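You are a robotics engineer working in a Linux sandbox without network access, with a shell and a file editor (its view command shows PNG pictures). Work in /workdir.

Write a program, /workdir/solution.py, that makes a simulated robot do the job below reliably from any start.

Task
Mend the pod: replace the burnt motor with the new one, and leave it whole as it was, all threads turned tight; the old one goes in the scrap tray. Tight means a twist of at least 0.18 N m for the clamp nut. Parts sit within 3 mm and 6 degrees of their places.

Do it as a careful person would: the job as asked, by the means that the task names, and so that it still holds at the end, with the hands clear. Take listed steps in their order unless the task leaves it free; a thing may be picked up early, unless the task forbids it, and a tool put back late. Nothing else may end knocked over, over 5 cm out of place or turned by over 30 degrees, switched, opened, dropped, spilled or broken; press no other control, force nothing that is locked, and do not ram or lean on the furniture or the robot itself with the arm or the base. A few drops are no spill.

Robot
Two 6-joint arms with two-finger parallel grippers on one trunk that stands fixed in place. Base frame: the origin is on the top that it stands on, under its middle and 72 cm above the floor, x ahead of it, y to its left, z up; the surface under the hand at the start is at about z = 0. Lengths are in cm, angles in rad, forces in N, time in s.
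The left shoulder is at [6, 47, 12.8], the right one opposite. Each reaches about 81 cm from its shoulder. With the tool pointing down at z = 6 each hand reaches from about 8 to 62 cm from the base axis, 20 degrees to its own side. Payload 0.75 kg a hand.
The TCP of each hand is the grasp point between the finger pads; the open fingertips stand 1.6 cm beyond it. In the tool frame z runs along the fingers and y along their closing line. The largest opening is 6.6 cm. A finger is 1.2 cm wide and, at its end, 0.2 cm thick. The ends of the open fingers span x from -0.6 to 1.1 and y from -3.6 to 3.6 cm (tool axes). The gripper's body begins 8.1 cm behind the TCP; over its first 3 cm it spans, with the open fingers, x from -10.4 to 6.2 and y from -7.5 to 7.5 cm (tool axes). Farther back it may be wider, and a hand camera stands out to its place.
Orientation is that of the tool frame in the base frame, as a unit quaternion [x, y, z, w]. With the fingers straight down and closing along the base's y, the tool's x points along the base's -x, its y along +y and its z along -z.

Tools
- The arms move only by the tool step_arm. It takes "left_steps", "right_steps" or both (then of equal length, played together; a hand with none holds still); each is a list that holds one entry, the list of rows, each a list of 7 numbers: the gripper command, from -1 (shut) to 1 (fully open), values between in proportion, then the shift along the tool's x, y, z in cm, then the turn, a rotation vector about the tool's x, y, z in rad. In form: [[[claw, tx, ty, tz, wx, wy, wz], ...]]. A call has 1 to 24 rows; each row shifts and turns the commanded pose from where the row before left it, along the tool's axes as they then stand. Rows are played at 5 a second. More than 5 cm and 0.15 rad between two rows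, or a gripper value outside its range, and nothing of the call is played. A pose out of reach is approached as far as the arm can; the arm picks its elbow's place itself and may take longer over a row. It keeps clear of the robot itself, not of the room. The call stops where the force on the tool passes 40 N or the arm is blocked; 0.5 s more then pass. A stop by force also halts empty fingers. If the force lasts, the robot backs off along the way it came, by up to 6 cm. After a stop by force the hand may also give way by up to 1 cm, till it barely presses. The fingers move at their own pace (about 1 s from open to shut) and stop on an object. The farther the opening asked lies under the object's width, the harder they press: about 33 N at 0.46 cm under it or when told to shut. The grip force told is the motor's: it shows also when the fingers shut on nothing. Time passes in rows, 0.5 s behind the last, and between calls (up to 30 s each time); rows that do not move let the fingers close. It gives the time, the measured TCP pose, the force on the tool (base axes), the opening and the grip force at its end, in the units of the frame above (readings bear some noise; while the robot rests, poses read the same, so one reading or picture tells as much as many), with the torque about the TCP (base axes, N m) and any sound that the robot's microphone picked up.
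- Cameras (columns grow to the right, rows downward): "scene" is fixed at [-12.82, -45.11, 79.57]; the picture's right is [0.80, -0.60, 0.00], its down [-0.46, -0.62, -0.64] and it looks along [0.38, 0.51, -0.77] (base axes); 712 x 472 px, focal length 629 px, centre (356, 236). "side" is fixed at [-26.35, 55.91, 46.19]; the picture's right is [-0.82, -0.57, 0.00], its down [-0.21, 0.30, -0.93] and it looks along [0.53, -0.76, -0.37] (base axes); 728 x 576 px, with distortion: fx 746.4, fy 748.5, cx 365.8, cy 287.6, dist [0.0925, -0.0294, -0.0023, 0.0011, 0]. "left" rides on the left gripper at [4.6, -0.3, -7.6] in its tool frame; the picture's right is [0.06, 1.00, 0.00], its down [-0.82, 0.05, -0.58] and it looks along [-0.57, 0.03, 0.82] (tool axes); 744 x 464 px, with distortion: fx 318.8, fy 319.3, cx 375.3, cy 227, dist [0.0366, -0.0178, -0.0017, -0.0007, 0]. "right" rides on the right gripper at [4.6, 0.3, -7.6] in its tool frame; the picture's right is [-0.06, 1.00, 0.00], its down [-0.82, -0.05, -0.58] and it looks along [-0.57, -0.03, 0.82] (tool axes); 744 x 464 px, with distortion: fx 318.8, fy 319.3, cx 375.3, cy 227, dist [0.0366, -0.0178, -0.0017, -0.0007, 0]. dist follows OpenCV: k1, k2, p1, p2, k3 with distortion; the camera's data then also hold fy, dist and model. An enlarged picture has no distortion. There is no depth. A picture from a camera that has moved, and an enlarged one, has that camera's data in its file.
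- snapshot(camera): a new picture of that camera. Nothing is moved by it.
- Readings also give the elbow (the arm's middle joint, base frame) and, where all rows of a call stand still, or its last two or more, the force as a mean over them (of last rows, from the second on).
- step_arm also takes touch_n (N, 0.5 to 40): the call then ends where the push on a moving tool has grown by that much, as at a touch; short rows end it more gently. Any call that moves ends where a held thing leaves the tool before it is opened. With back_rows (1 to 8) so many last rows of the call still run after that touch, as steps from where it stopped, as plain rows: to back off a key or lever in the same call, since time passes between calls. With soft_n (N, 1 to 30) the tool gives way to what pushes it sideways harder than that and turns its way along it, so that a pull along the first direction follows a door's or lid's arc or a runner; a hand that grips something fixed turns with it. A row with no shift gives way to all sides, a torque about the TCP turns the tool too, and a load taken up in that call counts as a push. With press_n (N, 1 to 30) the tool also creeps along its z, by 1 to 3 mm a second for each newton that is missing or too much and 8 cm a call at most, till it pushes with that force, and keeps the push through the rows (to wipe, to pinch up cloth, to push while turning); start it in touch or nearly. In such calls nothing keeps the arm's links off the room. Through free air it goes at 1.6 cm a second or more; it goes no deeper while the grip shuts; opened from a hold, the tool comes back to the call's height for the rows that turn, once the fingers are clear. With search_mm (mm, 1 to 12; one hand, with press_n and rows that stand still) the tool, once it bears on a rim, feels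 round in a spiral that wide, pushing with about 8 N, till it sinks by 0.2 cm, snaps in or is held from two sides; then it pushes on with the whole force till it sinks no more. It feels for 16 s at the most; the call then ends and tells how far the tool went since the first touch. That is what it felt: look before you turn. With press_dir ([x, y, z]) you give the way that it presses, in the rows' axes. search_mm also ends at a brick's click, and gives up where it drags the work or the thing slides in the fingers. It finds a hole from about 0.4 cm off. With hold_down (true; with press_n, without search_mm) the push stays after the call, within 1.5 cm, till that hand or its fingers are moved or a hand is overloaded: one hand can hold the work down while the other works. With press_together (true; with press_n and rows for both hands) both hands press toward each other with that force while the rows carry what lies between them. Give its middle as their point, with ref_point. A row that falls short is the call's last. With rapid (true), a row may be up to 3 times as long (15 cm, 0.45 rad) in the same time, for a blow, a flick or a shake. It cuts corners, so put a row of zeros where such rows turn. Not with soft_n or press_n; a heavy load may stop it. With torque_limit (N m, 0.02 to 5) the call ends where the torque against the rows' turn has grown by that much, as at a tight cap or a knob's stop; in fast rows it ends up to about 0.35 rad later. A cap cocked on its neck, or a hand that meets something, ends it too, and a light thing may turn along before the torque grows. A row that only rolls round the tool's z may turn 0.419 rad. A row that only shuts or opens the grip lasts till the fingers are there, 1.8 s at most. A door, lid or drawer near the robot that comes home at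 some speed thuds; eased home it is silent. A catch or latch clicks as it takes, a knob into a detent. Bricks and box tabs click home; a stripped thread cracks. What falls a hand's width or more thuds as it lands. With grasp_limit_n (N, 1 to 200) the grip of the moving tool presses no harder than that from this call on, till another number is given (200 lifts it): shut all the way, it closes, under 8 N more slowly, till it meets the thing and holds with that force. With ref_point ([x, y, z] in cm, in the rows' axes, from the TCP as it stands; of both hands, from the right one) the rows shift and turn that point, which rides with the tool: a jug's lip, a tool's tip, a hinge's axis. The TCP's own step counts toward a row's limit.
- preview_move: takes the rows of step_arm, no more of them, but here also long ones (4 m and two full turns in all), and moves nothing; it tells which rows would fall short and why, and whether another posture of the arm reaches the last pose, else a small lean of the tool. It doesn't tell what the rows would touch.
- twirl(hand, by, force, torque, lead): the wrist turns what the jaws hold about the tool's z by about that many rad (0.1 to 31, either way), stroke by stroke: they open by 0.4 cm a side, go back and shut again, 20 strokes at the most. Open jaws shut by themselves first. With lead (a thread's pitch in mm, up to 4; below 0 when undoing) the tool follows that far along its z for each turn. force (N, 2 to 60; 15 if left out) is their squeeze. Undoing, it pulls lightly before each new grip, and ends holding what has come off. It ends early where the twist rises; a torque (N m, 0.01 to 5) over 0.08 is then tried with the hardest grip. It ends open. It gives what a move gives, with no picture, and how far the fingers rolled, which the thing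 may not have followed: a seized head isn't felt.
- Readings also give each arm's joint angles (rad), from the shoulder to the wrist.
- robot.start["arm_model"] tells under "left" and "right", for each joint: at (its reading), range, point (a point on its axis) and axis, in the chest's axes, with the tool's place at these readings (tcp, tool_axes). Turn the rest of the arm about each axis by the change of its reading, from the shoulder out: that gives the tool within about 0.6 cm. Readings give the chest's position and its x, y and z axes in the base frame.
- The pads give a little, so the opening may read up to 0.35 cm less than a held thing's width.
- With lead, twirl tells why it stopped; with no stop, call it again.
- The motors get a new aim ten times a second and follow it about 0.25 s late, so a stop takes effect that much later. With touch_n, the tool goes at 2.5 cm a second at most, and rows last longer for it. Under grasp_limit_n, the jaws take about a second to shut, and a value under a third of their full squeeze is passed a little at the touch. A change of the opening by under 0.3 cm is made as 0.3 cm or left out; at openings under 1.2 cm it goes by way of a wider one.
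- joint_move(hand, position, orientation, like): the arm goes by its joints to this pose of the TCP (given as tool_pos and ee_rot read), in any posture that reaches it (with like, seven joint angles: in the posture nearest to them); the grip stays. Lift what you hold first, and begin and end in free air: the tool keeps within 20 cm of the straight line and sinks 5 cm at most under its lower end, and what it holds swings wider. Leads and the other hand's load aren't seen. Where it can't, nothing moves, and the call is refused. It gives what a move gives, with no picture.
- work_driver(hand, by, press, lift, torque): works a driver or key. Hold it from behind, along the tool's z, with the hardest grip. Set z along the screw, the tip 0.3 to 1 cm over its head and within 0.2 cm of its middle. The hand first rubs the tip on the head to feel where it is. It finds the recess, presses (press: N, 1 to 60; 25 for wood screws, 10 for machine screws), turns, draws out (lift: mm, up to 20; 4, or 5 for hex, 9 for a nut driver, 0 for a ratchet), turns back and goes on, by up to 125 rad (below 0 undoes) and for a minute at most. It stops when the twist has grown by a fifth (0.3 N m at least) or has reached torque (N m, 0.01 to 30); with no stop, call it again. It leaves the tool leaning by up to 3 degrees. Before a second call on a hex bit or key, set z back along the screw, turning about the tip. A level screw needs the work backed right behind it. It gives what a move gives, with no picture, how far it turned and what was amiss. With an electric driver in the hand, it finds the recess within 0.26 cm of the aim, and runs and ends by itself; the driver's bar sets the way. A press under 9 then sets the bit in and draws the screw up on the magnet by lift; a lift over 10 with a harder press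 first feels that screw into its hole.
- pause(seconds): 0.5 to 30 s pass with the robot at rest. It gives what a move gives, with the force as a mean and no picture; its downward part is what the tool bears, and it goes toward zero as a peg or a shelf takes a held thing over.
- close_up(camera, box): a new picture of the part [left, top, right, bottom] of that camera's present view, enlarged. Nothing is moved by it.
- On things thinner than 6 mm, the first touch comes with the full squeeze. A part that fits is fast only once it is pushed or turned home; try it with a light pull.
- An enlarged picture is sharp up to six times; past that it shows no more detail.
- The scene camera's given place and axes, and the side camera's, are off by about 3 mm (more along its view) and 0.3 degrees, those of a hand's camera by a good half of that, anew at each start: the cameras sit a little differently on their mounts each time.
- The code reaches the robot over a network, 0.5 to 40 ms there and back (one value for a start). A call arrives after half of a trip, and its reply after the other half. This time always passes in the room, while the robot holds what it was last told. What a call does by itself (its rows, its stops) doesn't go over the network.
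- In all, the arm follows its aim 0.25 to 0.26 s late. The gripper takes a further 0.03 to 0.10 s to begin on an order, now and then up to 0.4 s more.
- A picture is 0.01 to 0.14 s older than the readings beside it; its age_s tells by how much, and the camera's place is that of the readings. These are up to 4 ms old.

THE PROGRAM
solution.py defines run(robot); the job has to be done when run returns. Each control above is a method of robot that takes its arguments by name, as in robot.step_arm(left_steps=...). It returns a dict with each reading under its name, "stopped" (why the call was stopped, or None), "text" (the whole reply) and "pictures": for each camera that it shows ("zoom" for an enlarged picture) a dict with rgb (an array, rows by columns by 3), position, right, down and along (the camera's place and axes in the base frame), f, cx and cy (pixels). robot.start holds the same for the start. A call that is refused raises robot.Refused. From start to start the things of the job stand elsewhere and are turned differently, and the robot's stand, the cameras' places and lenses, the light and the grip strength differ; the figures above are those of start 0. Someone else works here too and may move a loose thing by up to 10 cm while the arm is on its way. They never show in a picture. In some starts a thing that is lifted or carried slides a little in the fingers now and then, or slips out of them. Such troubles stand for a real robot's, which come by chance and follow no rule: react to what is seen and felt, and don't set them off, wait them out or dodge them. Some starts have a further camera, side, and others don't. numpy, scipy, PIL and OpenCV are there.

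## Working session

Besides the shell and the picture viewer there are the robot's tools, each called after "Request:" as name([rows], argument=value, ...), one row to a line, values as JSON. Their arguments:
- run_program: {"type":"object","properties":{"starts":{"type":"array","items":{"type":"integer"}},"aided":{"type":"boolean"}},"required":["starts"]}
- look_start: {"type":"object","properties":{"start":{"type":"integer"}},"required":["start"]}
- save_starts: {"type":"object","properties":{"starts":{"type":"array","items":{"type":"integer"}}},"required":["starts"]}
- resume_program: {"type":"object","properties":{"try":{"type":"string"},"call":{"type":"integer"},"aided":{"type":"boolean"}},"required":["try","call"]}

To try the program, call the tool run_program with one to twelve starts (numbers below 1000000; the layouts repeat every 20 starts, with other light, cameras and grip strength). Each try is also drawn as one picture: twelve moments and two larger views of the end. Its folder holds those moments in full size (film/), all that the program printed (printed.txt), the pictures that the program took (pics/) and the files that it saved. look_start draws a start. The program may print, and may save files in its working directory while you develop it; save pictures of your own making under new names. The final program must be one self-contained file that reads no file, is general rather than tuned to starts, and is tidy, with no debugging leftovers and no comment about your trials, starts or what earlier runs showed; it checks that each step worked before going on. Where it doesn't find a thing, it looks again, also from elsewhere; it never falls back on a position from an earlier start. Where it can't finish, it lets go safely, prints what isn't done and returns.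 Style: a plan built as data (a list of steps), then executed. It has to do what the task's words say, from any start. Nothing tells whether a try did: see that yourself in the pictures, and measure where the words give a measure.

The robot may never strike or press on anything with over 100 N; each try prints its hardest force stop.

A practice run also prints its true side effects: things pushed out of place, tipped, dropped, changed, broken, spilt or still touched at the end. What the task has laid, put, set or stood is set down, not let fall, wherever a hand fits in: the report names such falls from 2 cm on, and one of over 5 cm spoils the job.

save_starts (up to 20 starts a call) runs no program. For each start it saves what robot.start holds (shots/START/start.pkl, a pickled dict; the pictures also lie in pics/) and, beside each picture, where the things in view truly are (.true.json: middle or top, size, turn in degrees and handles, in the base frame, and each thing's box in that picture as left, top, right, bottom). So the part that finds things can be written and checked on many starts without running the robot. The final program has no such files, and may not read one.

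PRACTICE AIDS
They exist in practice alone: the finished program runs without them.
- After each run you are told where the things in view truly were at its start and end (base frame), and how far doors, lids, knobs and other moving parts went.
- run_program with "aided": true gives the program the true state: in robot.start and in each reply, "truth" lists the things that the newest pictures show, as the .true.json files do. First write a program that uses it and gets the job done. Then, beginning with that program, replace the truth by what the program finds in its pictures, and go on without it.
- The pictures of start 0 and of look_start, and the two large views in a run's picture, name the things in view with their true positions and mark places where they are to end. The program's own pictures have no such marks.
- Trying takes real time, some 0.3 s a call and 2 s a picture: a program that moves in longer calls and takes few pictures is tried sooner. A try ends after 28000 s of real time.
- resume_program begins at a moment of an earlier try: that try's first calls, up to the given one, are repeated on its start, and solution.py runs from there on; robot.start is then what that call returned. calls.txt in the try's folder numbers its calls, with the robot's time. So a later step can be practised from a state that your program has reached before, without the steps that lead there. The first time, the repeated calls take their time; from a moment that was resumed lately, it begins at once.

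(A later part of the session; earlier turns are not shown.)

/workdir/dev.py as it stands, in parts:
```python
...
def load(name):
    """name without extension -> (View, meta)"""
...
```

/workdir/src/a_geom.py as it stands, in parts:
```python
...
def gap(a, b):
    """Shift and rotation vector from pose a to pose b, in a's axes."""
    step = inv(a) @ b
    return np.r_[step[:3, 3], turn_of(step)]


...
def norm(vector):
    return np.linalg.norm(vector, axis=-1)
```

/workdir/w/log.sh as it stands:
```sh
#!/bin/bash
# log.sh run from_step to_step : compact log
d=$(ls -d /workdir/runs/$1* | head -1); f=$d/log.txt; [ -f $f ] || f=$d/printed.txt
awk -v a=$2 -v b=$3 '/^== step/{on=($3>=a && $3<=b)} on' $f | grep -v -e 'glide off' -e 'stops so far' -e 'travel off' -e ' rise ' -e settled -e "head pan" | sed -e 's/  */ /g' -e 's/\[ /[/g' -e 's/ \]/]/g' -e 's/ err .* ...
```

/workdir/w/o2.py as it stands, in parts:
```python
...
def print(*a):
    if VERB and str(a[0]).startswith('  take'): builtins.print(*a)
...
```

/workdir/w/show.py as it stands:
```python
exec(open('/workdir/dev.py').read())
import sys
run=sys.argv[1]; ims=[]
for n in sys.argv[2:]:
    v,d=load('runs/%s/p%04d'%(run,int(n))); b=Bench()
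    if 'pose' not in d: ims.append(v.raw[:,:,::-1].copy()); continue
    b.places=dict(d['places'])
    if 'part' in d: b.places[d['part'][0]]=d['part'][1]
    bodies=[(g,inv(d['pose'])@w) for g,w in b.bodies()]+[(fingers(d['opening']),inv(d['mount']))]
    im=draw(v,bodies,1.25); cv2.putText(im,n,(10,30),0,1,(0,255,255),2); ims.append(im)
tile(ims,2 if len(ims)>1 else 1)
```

```bash
cd /workdir && w/log.sh 025_start102 1 1 220 | head -60; w/log.sh 025_start114 2 2 220 | head -30
```

```text
== step 1 unscrew the clamp nut (call 9, 0 s, real 16 s)
 look p12 r 0.95/342 tcp [-1.26 -2.92 10.79] yaw 69 w 6.6
 mount right [-0.04 -0.06 0.26 0. -0. -0.] 0.98 113
 look p14 r 0.93/370 tcp [-1.22 -2.87 10.41] yaw 69 w 6.6
 look p17 r 0.96/171 tcp [2.82 -0.09 9.52] yaw 70 w 3.41
 look p22 r 0.81/255 tcp [2.8 -0.17 7.46] yaw -99 w 3.41
 sight nut 0.81/51 pod [2.78 -0.05 4.09] [-0.19 -0.02 0.03] | true [2.8 0. 4.9] yaw 0.0 tilt 0
 stroke [0.09 0.07 0.08] [-0.3 -0.3 3.5] [-0.13 -0.08 0.] 2.47
 look p32 r 0.84/275 tcp [2.77 0.08 6.94] yaw -99 w 3.46
 sight nut 0.82/50 pod [2.78 -0.07 4.17] [-0.07 -0.11 0.02] | true [2.8 0. 5.] yaw -28.0 tilt 0
 stroke [0.06 0.07 0.11] [0. -0.3 5.7] [-0.23 -0.09 0.] 2.45
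 look p37 r 0.83/275 tcp [2.78 0.05 6.91] yaw -99 w 3.43
 sight nut 0.80/48 pod [2.77 -0.08 4.27] [-0.13 -0.03 -0.08] | true [2.8 0.1 5.1] yaw -56.0 tilt 0
 stroke [0.03 0.04 0.08] [-0.1 -1.1 3.5] [-0.07 -0.03 -0.06] 2.5
 look p42 r 0.81/272 tcp [2.79 0.05 6.94] yaw -99 w 3.48
 sight nut 0.81/51 pod [2.77 -0.03 4.43] [-0.07 -0.07 0.01] | true [2.8 0.1 5.2] yaw -84.0 tilt 0
 stroke [0.03 0.04 0.15] [-1.7 -3.1 3.5] [0.01 0.11 -0.02] 2.47
 look p47 r 0.83/282 tcp [2.83 0.03 6.97] yaw -99 w 3.46
 sight nut 0.85/51 pod [2.78 -0.02 4.53] [-0.14 -0.01 0.] | true [2.8 0.1 5.3] yaw 247.0 tilt 0
 stroke [0.03 0.03 0.08] [1.6 1.5 6.2] [-0.1 0.05 -0.01] 2.47
 look p52 r 0.84/280 tcp [2.79 0.05 6.98] yaw -99 w 3.48
 sight nut 0.81/50 pod [2.78 -0.01 4.65] [-0.19 -0.04 -0.] | true [2.8 0.1 5.4] yaw 219.0 tilt 0
 stroke [0.03 0.04 -0.02] [0.4 1.6 9.6] [-0.17 -0.04 -0.02] 2.52
 look p57 r 0.85/274 tcp [2.77 0.05 6.91] yaw -99 w 3.41
 sight nut 0.80/48 pod [2.78 0. 4.76] [-0.1 -0. -0.07] | true [2.8 0.1 5.5] yaw 191.0 tilt 0
 stroke [-0.01 -0. 0.18] [-1.9 -5.1 0.5] [0.07 -0.05 -0.01] 2.47
 look p66 r 0.80/275 tcp [2.74 -0.07 7.88] yaw -127 w 2.45
 look p67 r 0.79/274 tcp [2.74 -0.06 7.91] yaw -127 w 2.45
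 sight nut 0.94/47 pod [2.83 0.03 4.95] [-1.46 0.04 0.92] | true [2.8 0.1 5.5] yaw 157.0 tilt 0
 [68 step_arm] ['stopped in row 1 (right hand): the held thing left the tool; the commanded pose is now the measured one']
Trouble: unscrew the clamp nut: the right hand met something
 look p77 r 0.82/324 tcp [2.71 0.03 10.1] yaw -127 w 3.41
 look p82 r 0.83/262 tcp [2.89 -0.1 7.5] yaw -99 w 3.41
 sight nut 0.81/47 pod [2.78 0. 4.8] [-0.19 -0.04 -0.04] | true [2.8 0.1 5.5] yaw 157.0 tilt 0
 [86 step_arm] ['stopped in row 7 (right hand): the held thing left the tool; the commanded pose is now the measured one']
Trouble: unscrew the clamp nut: the nut doesn't turn
 look p94 r 0.92/287 tcp [2.75 0.07 10.02] yaw 12 w 3.41
 look p98 r 0.84/262 tcp [2.79 -0.13 7.81] yaw -99 w 3.41
 sight nut 0.80/47 pod [2.78 0.02 4.79] [-0.09 -0.07 -0.02] | true [2.8 0. 5.5] yaw 111.0 tilt 0
 stroke [0.08 0.03 0.11] [-1. -3.2 0.2] [-0.12 0.01 -0.01] 2.47
 look p108 r 0.84/277 tcp [2.87 0.09 7.27] yaw -100 w 3.48
 sight nut 0.81/46 pod [2.78 -0.02 4.81] [-0.09 0.04 0.01] | true [2.8 0. 5.5] yaw 82.0 tilt 0
 stroke [0.01 -0.04 0.06] [-0.2 -0.5 -0.8] [-0.08 -0.01 -0.01] 2.52
 look p117 r 0.79/272 tcp [2.79 -0.03 7.9] yaw -128 w 2.5
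 look p118 r 0.80/277 tcp [2.79 -0.03 7.93] yaw -128 w 2.5
 sight nut 0.96/52 pod [2.73 -0.07 5.52] [-0.52 0.9 0.4] | true [2.8 0. 6.3] yaw 54.0 tilt 0
 look p121 r 0.93/140 tcp [2.81 0.13 8.93] yaw 67 w 2.5
 sight nut 0.92/58 pod [2.84 0.2 6.52] [0.35 1.65 -164.97] | true [2.9 0.2 7.3] yaw 249.0 tilt 1
== step 2 put the clamp nut aside (call 78, 124 s, real 114 s)
 [79 step_arm] ['stopped in row 7 (left hand): the held thing left the tool; the commanded pose is now the measured one']
Trouble: put the clamp nut aside: the nut left the fingers
 SLIP nut [5.93 5.43 8.23]
 look p82 l 0.82/266 tcp [5.99 5.46 11.01] yaw -65 w 3.41
 spot nut left p83 ['0.13/8', '0.00/0', '0.00/0', '0.26/7', '0.00/0', '0.00/0']
 spot nut scene p89 ['0.16/9', '0.04/1', '0.22/13', '0.19/11', '0.00/0']
 spot nut side p95 ['0.14/5', '0.11/4', '0.12/4', '0.19/6', '0.21/3']
 spot nut scene p101 ['0.00/0', '0.24/14', '0.08/5', '0.00/0']
 spot nut side p107 ['0.11/6', '0.05/2', '0.00/0', '0.16/4', '0.21/3']
 look p109 l 0.86/196 tcp [-0.15 20.88 14.54] yaw 0 w 3.41
 spot nut left p112 ['0.19/8', '0.10/5', '0.43/6', '0.11/7', '0.20/7']
 look p114 l 0.73/281 tcp [-2.73 4.62 13.2] yaw -17 w 3.41
 spot nut left p115 ['0.00/0', '0.00/0']
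 look p117 l 0.77/225 tcp [5.49 8.24 13.68] yaw -91 w 3.41
 spot nut left p119 ['0.11/5', '0.18/7', '0.40/8', '0.10/6', '0.10/7', '0.00/0']
 look p121 l 0.84/213 tcp [11.48 12.49 14.08] yaw -137 w 3.41
 spot nut left p124 ['0.12/7', '0.24/5', '0.28/8', '0.23/7', '0.00/0']
 look p127 l 0.00/0 tcp [11.65 20.32 14.09] yaw 68 w 3.41
 spot nut left p131 ['0.27/10', '0.09/5', '0.26/12', '0.15/11', '0.18/12', '0.00/0']
 look p134 r 0.01/1 tcp [-0.34 -27.73 13.88] yaw 0 w 6.6
 spot nut right p134 ['0.10/6', '0.00/0', '0.23/8', '0.11/6']
 look p136 r 0.36/99 tcp [-2.48 -11.39 13.72] yaw 17 w 6.6
 spot nut right p136 ['0.09/6', '0.10/7', '0.33/9', '0.22/11', '0.19/9', '0.00/0']
 look p138 r 0.67/188 tcp [6.2 -16.5 13.59] yaw 92 w 6.6
 spot nut right p142 ['0.28/9', '0.10/6', '0.09/3', '0.00/0', '0.11/7', '0.00/0']
 look p144 r 0.76/130 tcp [11.65 -19.53 14.06] yaw 138 w 6.6
 spot nut right p147 ['0.06/4', '0.12/7', '0.00/0', '0.15/6', '0.18/4', '0.00/0']
 look p150 r 0.00/0 tcp [11.68 -27.35 14.16] yaw -68 w 6.6
 spot nut right p150 ['0.19/6', '0.11/7']
```

```bash
cd /workdir && awk '/^(6[0-9]|7[01]|8[3-8]) /{p=1;print;next} /^[0-9]/{p=0} p' runs/025_start102/calls.log | cut -c1-260; awk '/^(7[6-9]|8[0-1]) /{p=1;print;next} /^[0-9]/{p=0} p' runs/025_start114/calls.log | cut -c1-260; w/log.sh 025_start114 1 1 | tail -6; python3 - <<'E'
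import pickle
d=pickle.load(open('/workdir/runs/025_start114/p0082.pkl','rb'))
print([t for t in d['truth'] if 'nut' in t['name']])
E
python3 w/show.py 025_start114 82 114 117 121
```

```text
60 step_arm {'right_steps': '2 rows g-1.00 sum [0. 0. 0. 0. 0. 0.]', 'grasp_limit_n': 20}
      t106.2 p[26.57, -0.77, 9.34] F[-1.4, -5.0, -0.3] T[0.1, 0.03, 0.0] w2.47 g17.6 q[1.157, 0.564, 0.0, 1.197, -0.014, 1.375, 2.896] stop=None []
61 step_arm {'right_steps': '20 rows g-1.00 sum [ 0.   0.   0.   0.   0.  -5.8]', 'torque_limit': 0.9}
      t110.7 p[26.56, -0.8, 9.38] F[-1.9, -5.1, 0.5] T[0.07, -0.05, -0.01] w2.47 g17.5 q[1.155, 0.564, 0.0, 1.196, -0.01, 1.379, -2.901] stop=None []
62 step_arm {'right_steps': '2 rows g-1.00 sum [0. 0. 0. 0. 0. 0.]', 'grasp_limit_n': 30}
      t111.6 p[26.6, -0.75, 9.37] F[0.4, -1.7, 1.4] T[-0.17, 0.06, 0.02] w2.45 g31.9 q[1.155, 0.564, 0.0, 1.196, -0.012, 1.377, -2.904] stop=None []
63 step_arm {'right_steps': '3 rows g-1.00 sum [ 0.08 -0.01 -1.7   0.01  0.04  0.  ]'}
      t112.7 p[26.6, -0.75, 9.38] F[3.2, 4.4, -0.7] T[-0.15, 0.03, 0.0] w2.45 g31.8 q[1.155, 0.562, 0.0, 1.197, -0.01, 1.374, -2.904] stop=None []
64 step_arm {'right_steps': '3 rows g-1.00 sum [-0.03  0.   -0.25  0.   -0.    0.  ]'}
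      t113.9 p[26.6, -0.73, 9.65] F[0.7, 0.9, -3.0] T[0.1, -0.08, -0.01] w2.45 g32.4 q[1.155, 0.557, 0.0, 1.199, -0.009, 1.374, -2.904] stop=None []
65 step_arm {'right_steps': '3 rows g-1.00 sum [-0.04  0.01 -0.25 -0.   -0.    0.  ]'}
      t115.0 p[26.55, -0.84, 9.9] F[-0.6, -0.4, -3.5] T[0.12, -0.07, 0.0] w2.45 g32.0 q[1.155, 0.555, 0.0, 1.192, -0.009, 1.388, -2.904] stop=None []
66 snapshot {'camera': 'right'}
67 snapshot {'camera': 'right'}
68 step_arm {'right_steps': '3 rows g-1.00 sum [-0.34  0.06  2.32 -0.01 -0.04 -0.  ]'}
      t115.9 p[26.55, -0.82, 9.97] F[0.9, 1.6, -1.4] T[0.05, -0.01, 0.02] w0.0 g24.4 q[1.155, 0.555, 0.0, 1.192, -0.009, 1.388, -2.904] stop=stopped in row 1 (right hand): the held thing left the tool; the commanded pose is now the measured one ['stopped in ro
69 step_arm {'right_steps': '2 rows g0.03 sum [0. 0. 0. 0. 0. 0.]', 'grasp_limit_n': 200}
      t117.2 p[26.55, -0.81, 9.97] F[1.8, 3.0, 2.2] T[-0.12, 0.04, -0.01] w3.41 g0.1 q[1.155, 0.555, 0.0, 1.192, -0.009, 1.388, -2.904] stop=None []
70 step_arm {'right_steps': '3 rows g0.03 sum [ 0.09 -0.02 -0.18  0.    0.    0.  ]'}
      t118.4 p[26.54, -0.83, 9.98] F[-2.1, -4.0, -1.6] T[0.11, -0.01, -0.01] w3.41 g0.1 q[1.155, 0.555, 0.0, 1.192, -0.009, 1.388, -2.904] stop=None []
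71 step_arm {'right_steps': '2 rows g0.03 sum [ 0.    0.   -0.25  0.    0.    0.  ]'}
      t119.3 p[26.55, -0.85, 10.06] F[-1.8, -4.7, -1.7] T[0.1, -0.01, 0.01] w3.41 g0.1 q[1.155, 0.555, 0.0, 1.189, -0.009, 1.395, -2.904] stop=None []
83 step_arm {'right_steps': '4 rows g0.04 sum [ 0.07 -0.11  0.27  0.01  0.01  0.  ]'}
      t136.3 p[26.69, -0.85, 9.44] F[0.6, 0.7, 1.2] T[-0.15, 0.0, 0.06] w3.41 g0.0 q[1.15, 0.569, 0.0, 1.185, -0.005, 1.391, 2.899] stop=None []
84 step_arm {'right_steps': '3 rows g0.04 sum [ 0.05 -0.11  0.16  0.01  0.   -0.01]'}
      t137.4 p[26.56, -0.78, 9.18] F[0.7, 2.7, 0.4] T[-0.14, 0.07, 0.0] w3.41 g0.1 q[1.15, 0.569, 0.0, 1.194, 0.003, 1.381, 2.894] stop=None []
85 step_arm {'right_steps': '2 rows g-1.00 sum [0. 0. 0. 0. 0. 0.]', 'grasp_limit_n': 20}
      t138.8 p[26.6, -0.79, 9.11] F[0.8, 2.7, 6.3] T[-0.15, 0.09, -0.03] w2.47 g17.4 q[1.15, 0.569, 0.0, 1.197, 0.003, 1.377, 2.889] stop=None []
86 step_arm {'right_steps': '20 rows g-1.00 sum [ 0.    0.    0.    0.    0.   -5.79]', 'torque_limit': 0.9}
      t141.4 p[24.83, -0.47, 9.16] F[-2.8, -4.3, -1.6] T[0.11, -0.01, 0.0] w0.0 g18.5 q[1.173, 0.569, 0.0, 1.196, 0.033, 1.398, 0.97] stop=stopped in row 7 (right hand): the held thing left the tool; the commanded pose is now the measured one ['stopped in row 
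87 step_arm {'right_steps': '2 rows g0.03 sum [0. 0. 0. 0. 0. 0.]', 'grasp_limit_n': 200}
      t143.2 p[24.76, -0.39, 9.13] F[1.8, 3.1, 0.0] T[-0.07, 0.05, 0.02] w3.41 g0.1 q[1.175, 0.567, 0.0, 1.197, 0.035, 1.396, 0.972] stop=None []
88 step_arm {'right_steps': '3 rows g0.03 sum [ 0.13 -0.17 -1.9  -0.02 -0.01  0.01]'}
      t144.3 p[24.85, -0.75, 9.98] F[2.2, 6.3, 1.0] T[-0.1, 0.12, 0.03] w3.41 g0.0 q[1.171, 0.55, 0.0, 1.199, 0.031, 1.41, 0.974] stop=None []
76 step_arm {'left_steps': '5 rows g-1.00 sum [-0.05  0.17 -0.68  0.01 -0.01  0.  ]'}
      t121.3 p[26.45, 4.8, 10.49] F[2.1, 0.1, -2.6] T[-0.13, -0.06, 0.0] w2.45 g32.1 q[1.101, 0.469, 0.0, 1.319, 0.044, 1.415, 2.909] stop=None []
77 step_arm {'left_steps': '10 rows g-1.00 sum [0.   0.   0.   0.   0.   2.91]'}
      t123.8 p[26.37, 4.71, 10.81] F[1.4, -2.3, -0.5] T[0.16, 0.02, -0.02] w2.45 g32.7 q[1.105, 0.468, 0.0, 1.311, 0.038, 1.426, 0.016] stop=None []
78 snapshot {'camera': 'left'}
79 step_arm {'left_steps': '12 rows g-1.00 sum [ 6.97 12.4   4.56  0.02 -0.01 -0.01]'}
      t126.7 p[29.77, 10.2, 13.0] F[1.1, -0.9, -0.3] T[0.07, 0.06, -0.03] w0.0 g25.9 q[0.976, 0.34, 0.0, 1.438, 0.045, 1.422, -0.115] stop=stopped in row 7 (left hand): the held thing left the tool; the commanded pose is now the measured one ['stopped in row 7
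80 step_arm {'left_steps': '2 rows g0.03 sum [0. 0. 0. 0. 0. 0.]', 'grasp_limit_n': 200}
      t128.0 p[29.75, 10.24, 13.02] F[-2.2, 3.4, -1.4] T[-0.1, -0.01, 0.02] w3.41 g0.0 q[0.977, 0.34, 0.0, 1.436, 0.045, 1.426, -0.113] stop=None []
81 step_arm {'left_steps': '3 rows g0.03 sum [-0.04 -0.02 -0.49 -0.   -0.    0.  ]'}
      t129.2 p[29.71, 10.28, 13.28] F[-2.4, 4.1, -1.2] T[-0.14, -0.1, -0.02] w3.41 g0.1 q[0.977, 0.34, 0.0, 1.429, 0.045, 1.44, -0.113] stop=None []
 stroke [-0.01 -0.06 0.11] [-1.4 3.3 0.8] [-0.07 0.06 0.03] 2.48
 look p73 l 0.93/180 tcp [2.69 0.02 7.81] yaw 102 w 2.45
 look p74 l 0.94/184 tcp [2.69 0.02 7.83] yaw 102 w 2.45
 sight nut 0.86/44 pod [2.67 0.09 5.37] [1.54 0.44 0.59] | true [2.7 0.1 6.1] yaw 156.0 tilt 2
 look p78 l 0.82/210 tcp [2.54 -0.08 8.54] yaw -64 w 2.45
 sight nut 0.85/47 pod [2.56 -0.03 6.04] [1.69 2.13 -164.84] | true [2.6 -0.1 6.8] yaw -10.0 tilt 1
[{'name': 'clamp nut', 'centre': [27.6, 6.4, 7.0], 'size': [2.6, 2.6, 1.5], 'yaw': -85.0, 'tilt': 60, 'foot_top_z': [5.0, 8.9]}]
```

View /workdir/w/t.png

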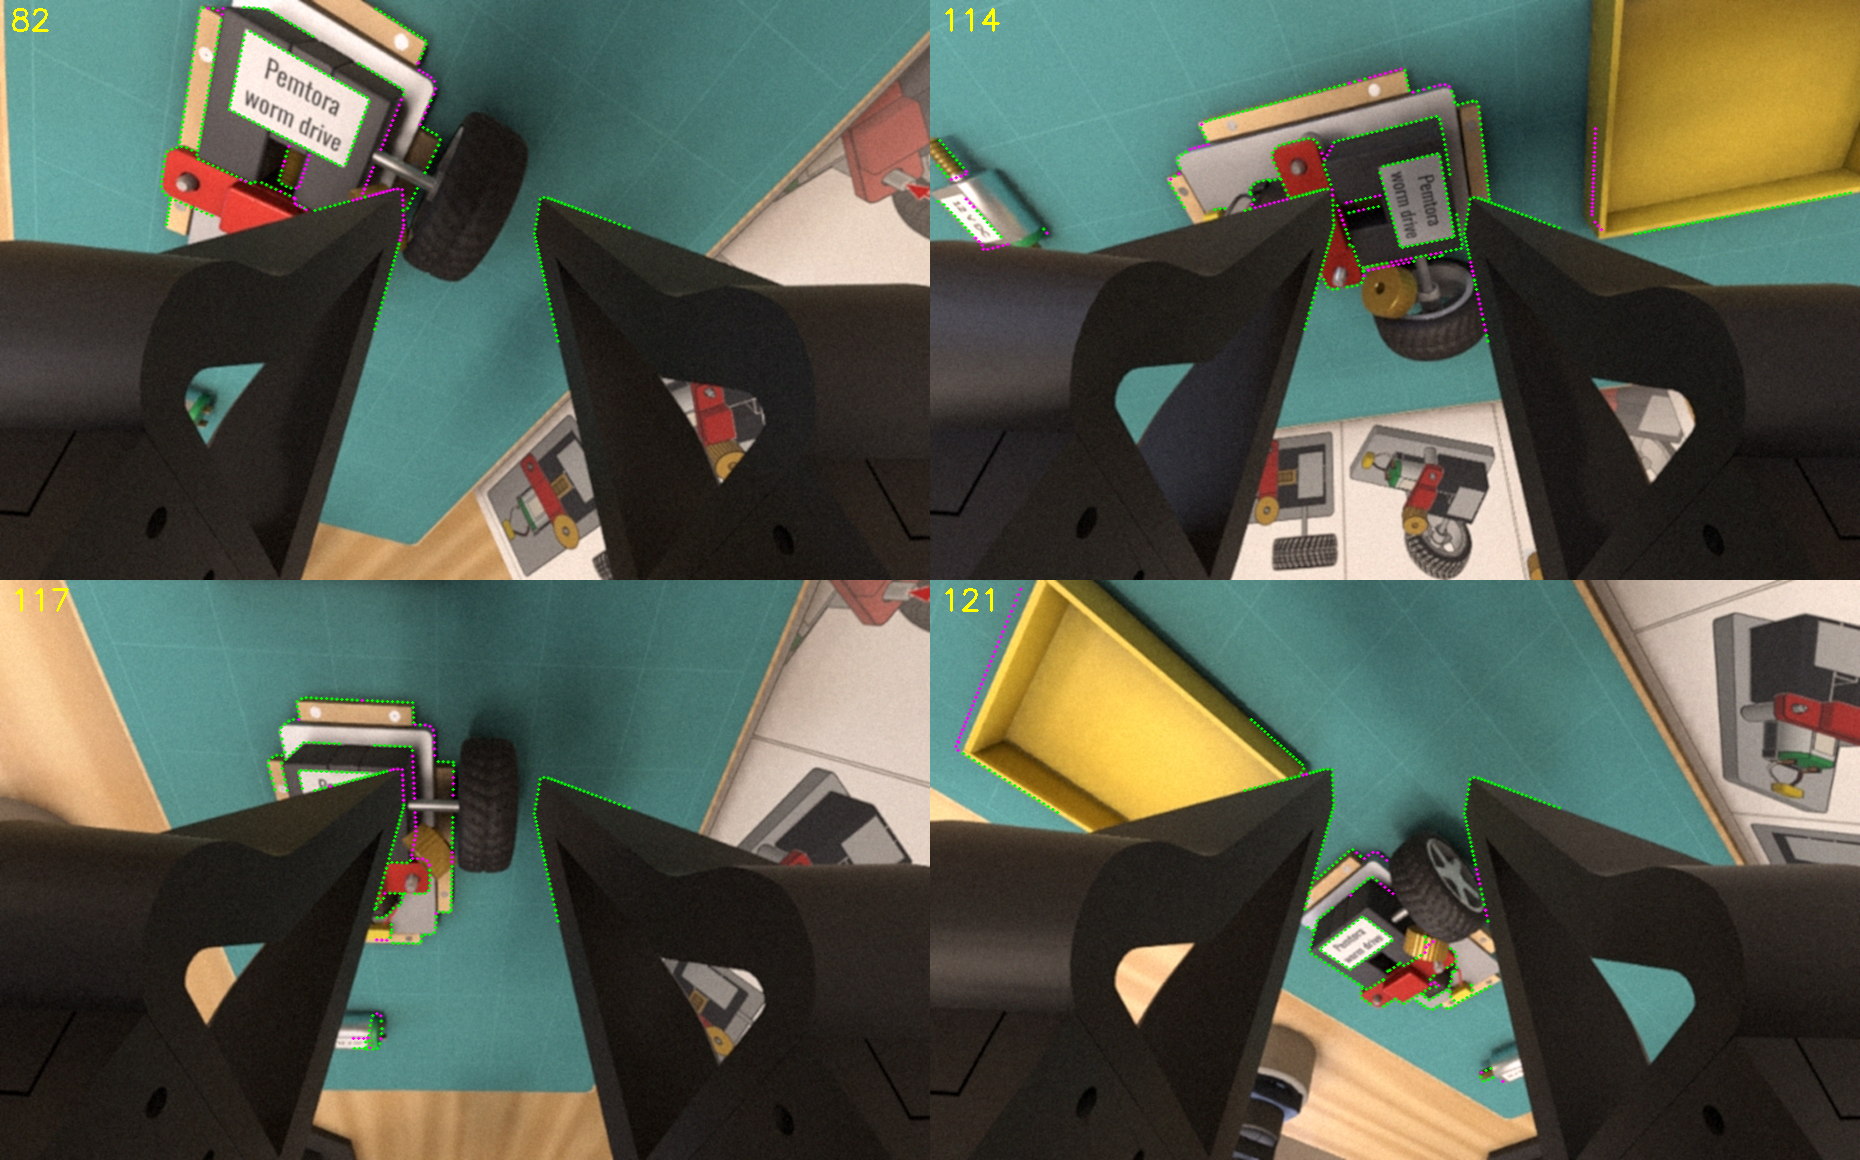

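```bash
cd /workdir && w/log.sh 025_start106 7 7 200 | head -12; grep -h 'sight tray' runs/025_*/log.txt | sed 's/  */ /g' | cut -c1-110; grep -h -e ' spot ' runs/025_start1{00,01,02,03,05,06,07,11,16,17,18}/log.txt | grep -v -e 'spot pod' | cut -c1-150; grep -c blocked runs/025_*/log.txt | tr '\n' ' '
python3 - <<'E'
import glob,pickle,numpy as np,re
exec(open('/workdir/dev.py').read())
for run in sorted(glob.glob('/workdir/runs/02[35]_*')):
    out=[]
    for f in sorted(glob.glob(run+'/p0*.pkl')):
        d=pickle.load(open(f,'rb'))
        if d.get('held') and 'part' in d and d['part'][0]==d['held']:
            g=gap(d['guess'],d['part'][1])
            if norm(g[:3])>0.25 or norm(g[3:5])>0.07: out.append('%s %s %.2f/%.0f°'%(f[-8:-4],d['held'][:3],norm(g[:3]),np.degrees(norm(g[3:5]))))
    print(run[-12:],out)
E
```

```text
== step 7 screw the clamp nut on (call 373, 466 s, real 354 s)
 take nut left
 look p380 l 0.00/0 tcp [9.15 11.68 6.26] yaw 17 w 3.38
 sight nut 0.00/0 pod [9.13 11.87 0.05] [0. 0. -162.43] | true [13. 5.1 0.8] yaw 19.0 tilt 0
Trouble: screw the clamp nut on: the nut isn't seen where it should be
 look p384 l 0.00/0 tcp [9.06 11.78 10.97] yaw 17 w 4.18
 spot nut left p385 ['0.95/55', '0.22/11', '0.00/0', '0.19/6', '0.00/0']
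 LOCATE nut [12.71 4.97 -0.1] -0.6367935301864035 true [13. 5.1 0.8] yaw 19.0 tilt 0
 take nut left
 look p388 l 0.00/0 tcp [12.8 4.95 5.16] yaw -1 w 3.38
 sight nut 0.96/66 pod [12.83 5.02 -0.01] [0.09 -0.55 -2.12] | true [13. 5.1 0.8] yaw 19.0 tilt 0
 look p390 l 0.00/0 tcp [12.8 5.05 4.84] yaw -2 w 3.38
 sight tray 1.00/104 moved [-0.12 -0.06 -0.05] [ 0.64 -0.94 0.5 ] in pod [-0.72 19.28 -0.05] [ 0.65 -0.93 -0.7
 sight tray 1.00/111 moved [-0.13 -0.36 -0.11] [ 0.1 -0.94 0.81] in pod [-0.54 19.08 -0.11] [ 0.11 -0.93 -0.18
 sight tray 1.00/129 moved [0.19 0.22 0.05] [ 0.12 -0.07 0.05] in pod [-0.53 19.49 0.05] [ 0.12 -0.07 0.07] | 
 sight tray 1.00/126 moved [-0.02 -0.04 0.09] [ 0.35 0.04 -0.08] in pod [-0.6 19.51 0.09] [0.35 0.04 0.21] | t
 sight tray 1.00/130 moved [ 0.13 -0.12 0.08] [ 0.24 0.06 -0.2 ] in pod [-0.37 19.51 0.08] [ 0.24 0.06 -0.33] 
 sight tray 1.00/98 moved [ 0.05 -0.05 0.06] [ 0.03 -0.18 3.04] in pod [-0.7 19.3 0.06] [ -0.29 -0.05 179.63] 
 sight tray 1.00/127 moved [ 0.02 -0.04 -0.01] [ 0.04 -0.03 -0.2 ] in pod [-0.52 19.46 -0.01] [ 0.04 -0.03 0.0
 sight tray 1.00/132 moved [ 0.04 -0.07 0.08] [ 0.29 -0.13 -0.17] in pod [-0.52 19.48 0.08] [ 0.29 -0.13 0.05]
 sight tray 1.00/102 moved [ 0.08 -0.15 0.01] [ 0.41 -0.72 -0.35] in pod [-0.34 19.25 0.01] [ 0.41 -0.72 -0.46
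 sight tray 1.00/131 moved [-0.13 -0.14 0.02] [ 0.1 -0.26 1.55] in pod [-0.49 19.49 0.02] [ -0.41 -0.15 179.95
 sight tray 1.00/138 moved [0.19 0.52 0.05] [ 0.15 0.07 -0.14] in pod [-0.37 19.5 0.05] [ 0.11 -0.24 179.6 ] |
   spot tray scene p2 ['0.94/81']
   spot new motor scene p9 ['0.14/11', '0.19/14', '0.16/11', '0.93/65', '0.30/27', '0.37/19']
   spot tray scene p2 ['0.94/104']
   spot new motor scene p8 ['0.78/45', '0.18/9', '0.15/8', '0.18/10', '0.00/0']
   spot tray scene p2 ['0.92/71']
   spot new motor scene p9 ['0.15/12', '0.14/12', '0.24/13', '0.82/47', '0.16/12', '0.06/2']
   spot tray scene p2 ['0.94/161']
   spot new motor scene p8 ['0.79/56', '0.18/10', '0.28/19', '0.17/10', '0.00/0']
   spot tray scene p2 ['0.99/69']
   spot new motor scene p9 ['0.20/17', '0.20/18', '0.20/9', '0.73/41', '0.24/13', '0.00/0']
   spot tray scene p2 ['0.81/65']
   spot new motor scene p8 ['0.80/44', '0.26/20', '0.14/8', '0.20/11', '0.15/13']
   spot nut left p385 ['0.95/55', '0.22/11', '0.00/0', '0.19/6', '0.00/0']
   spot tray scene p2 ['0.64/70']
   spot new motor scene p9 ['0.15/11', '0.18/16', '0.33/25', '0.86/62', '0.15/13', '0.00/0']
   spot tray scene p2 ['0.96/115']
   spot new motor scene p8 ['0.88/51', '0.23/18', '0.18/10', '0.18/16', '0.00/0']
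   spot tray scene p2 ['0.81/143']
   spot new motor scene p8 ['0.16/12', '0.73/52', '0.29/19', '0.23/18', '0.33/5']
   spot tray scene p2 ['0.90/95']
   spot new motor scene p8 ['0.77/44', '0.20/11', '0.15/9', '0.19/15', '0.17/15']
   spot tray scene p2 []
   spot tray side p3 ['0.93/126']
   spot new motor scene p10 ['0.14/11', '0.15/11', '0.00/0', '0.89/62', '0.19/16', '0.24/17']
runs/025_start100/log.txt:0 runs/025_start101/log.txt:3 runs/025_start102/log.txt:1 runs/025_start103/log.txt:2 runs/025_start105/log.txt:1 runs/025_start106/log.txt:1 runs/025_start107/log.txt:0 runs/025_start111/log.txt:1 runs/025_start114/log.txt:0 runs/025_start116/log.txt:5 runs/025_start117/log.txt:3 runs/025_start118/log.txt:0 s/023_start1 []
/023_start11 []
/023_start14 []
/023_start17 ['0123 nut 0.27/2°']
/023_start24 []
s/023_start3 []
s/023_start5 []
s/023_start6 []
025_start100 []
025_start101 []
025_start102 ['0067 nut 0.41/2°']
025_start103 ['0251 new 0.29/7°']
025_start105 ['0144 cla 0.30/1°', '0316 cla 0.45/3°', '0328 cla 0.08/4°']
025_start106 []
025_start107 []
025_start111 []
025_start114 []
025_start116 []
025_start117 ['0206 bur 0.32/1°']
025_start118 ['0090 nut 0.34/2°']
```

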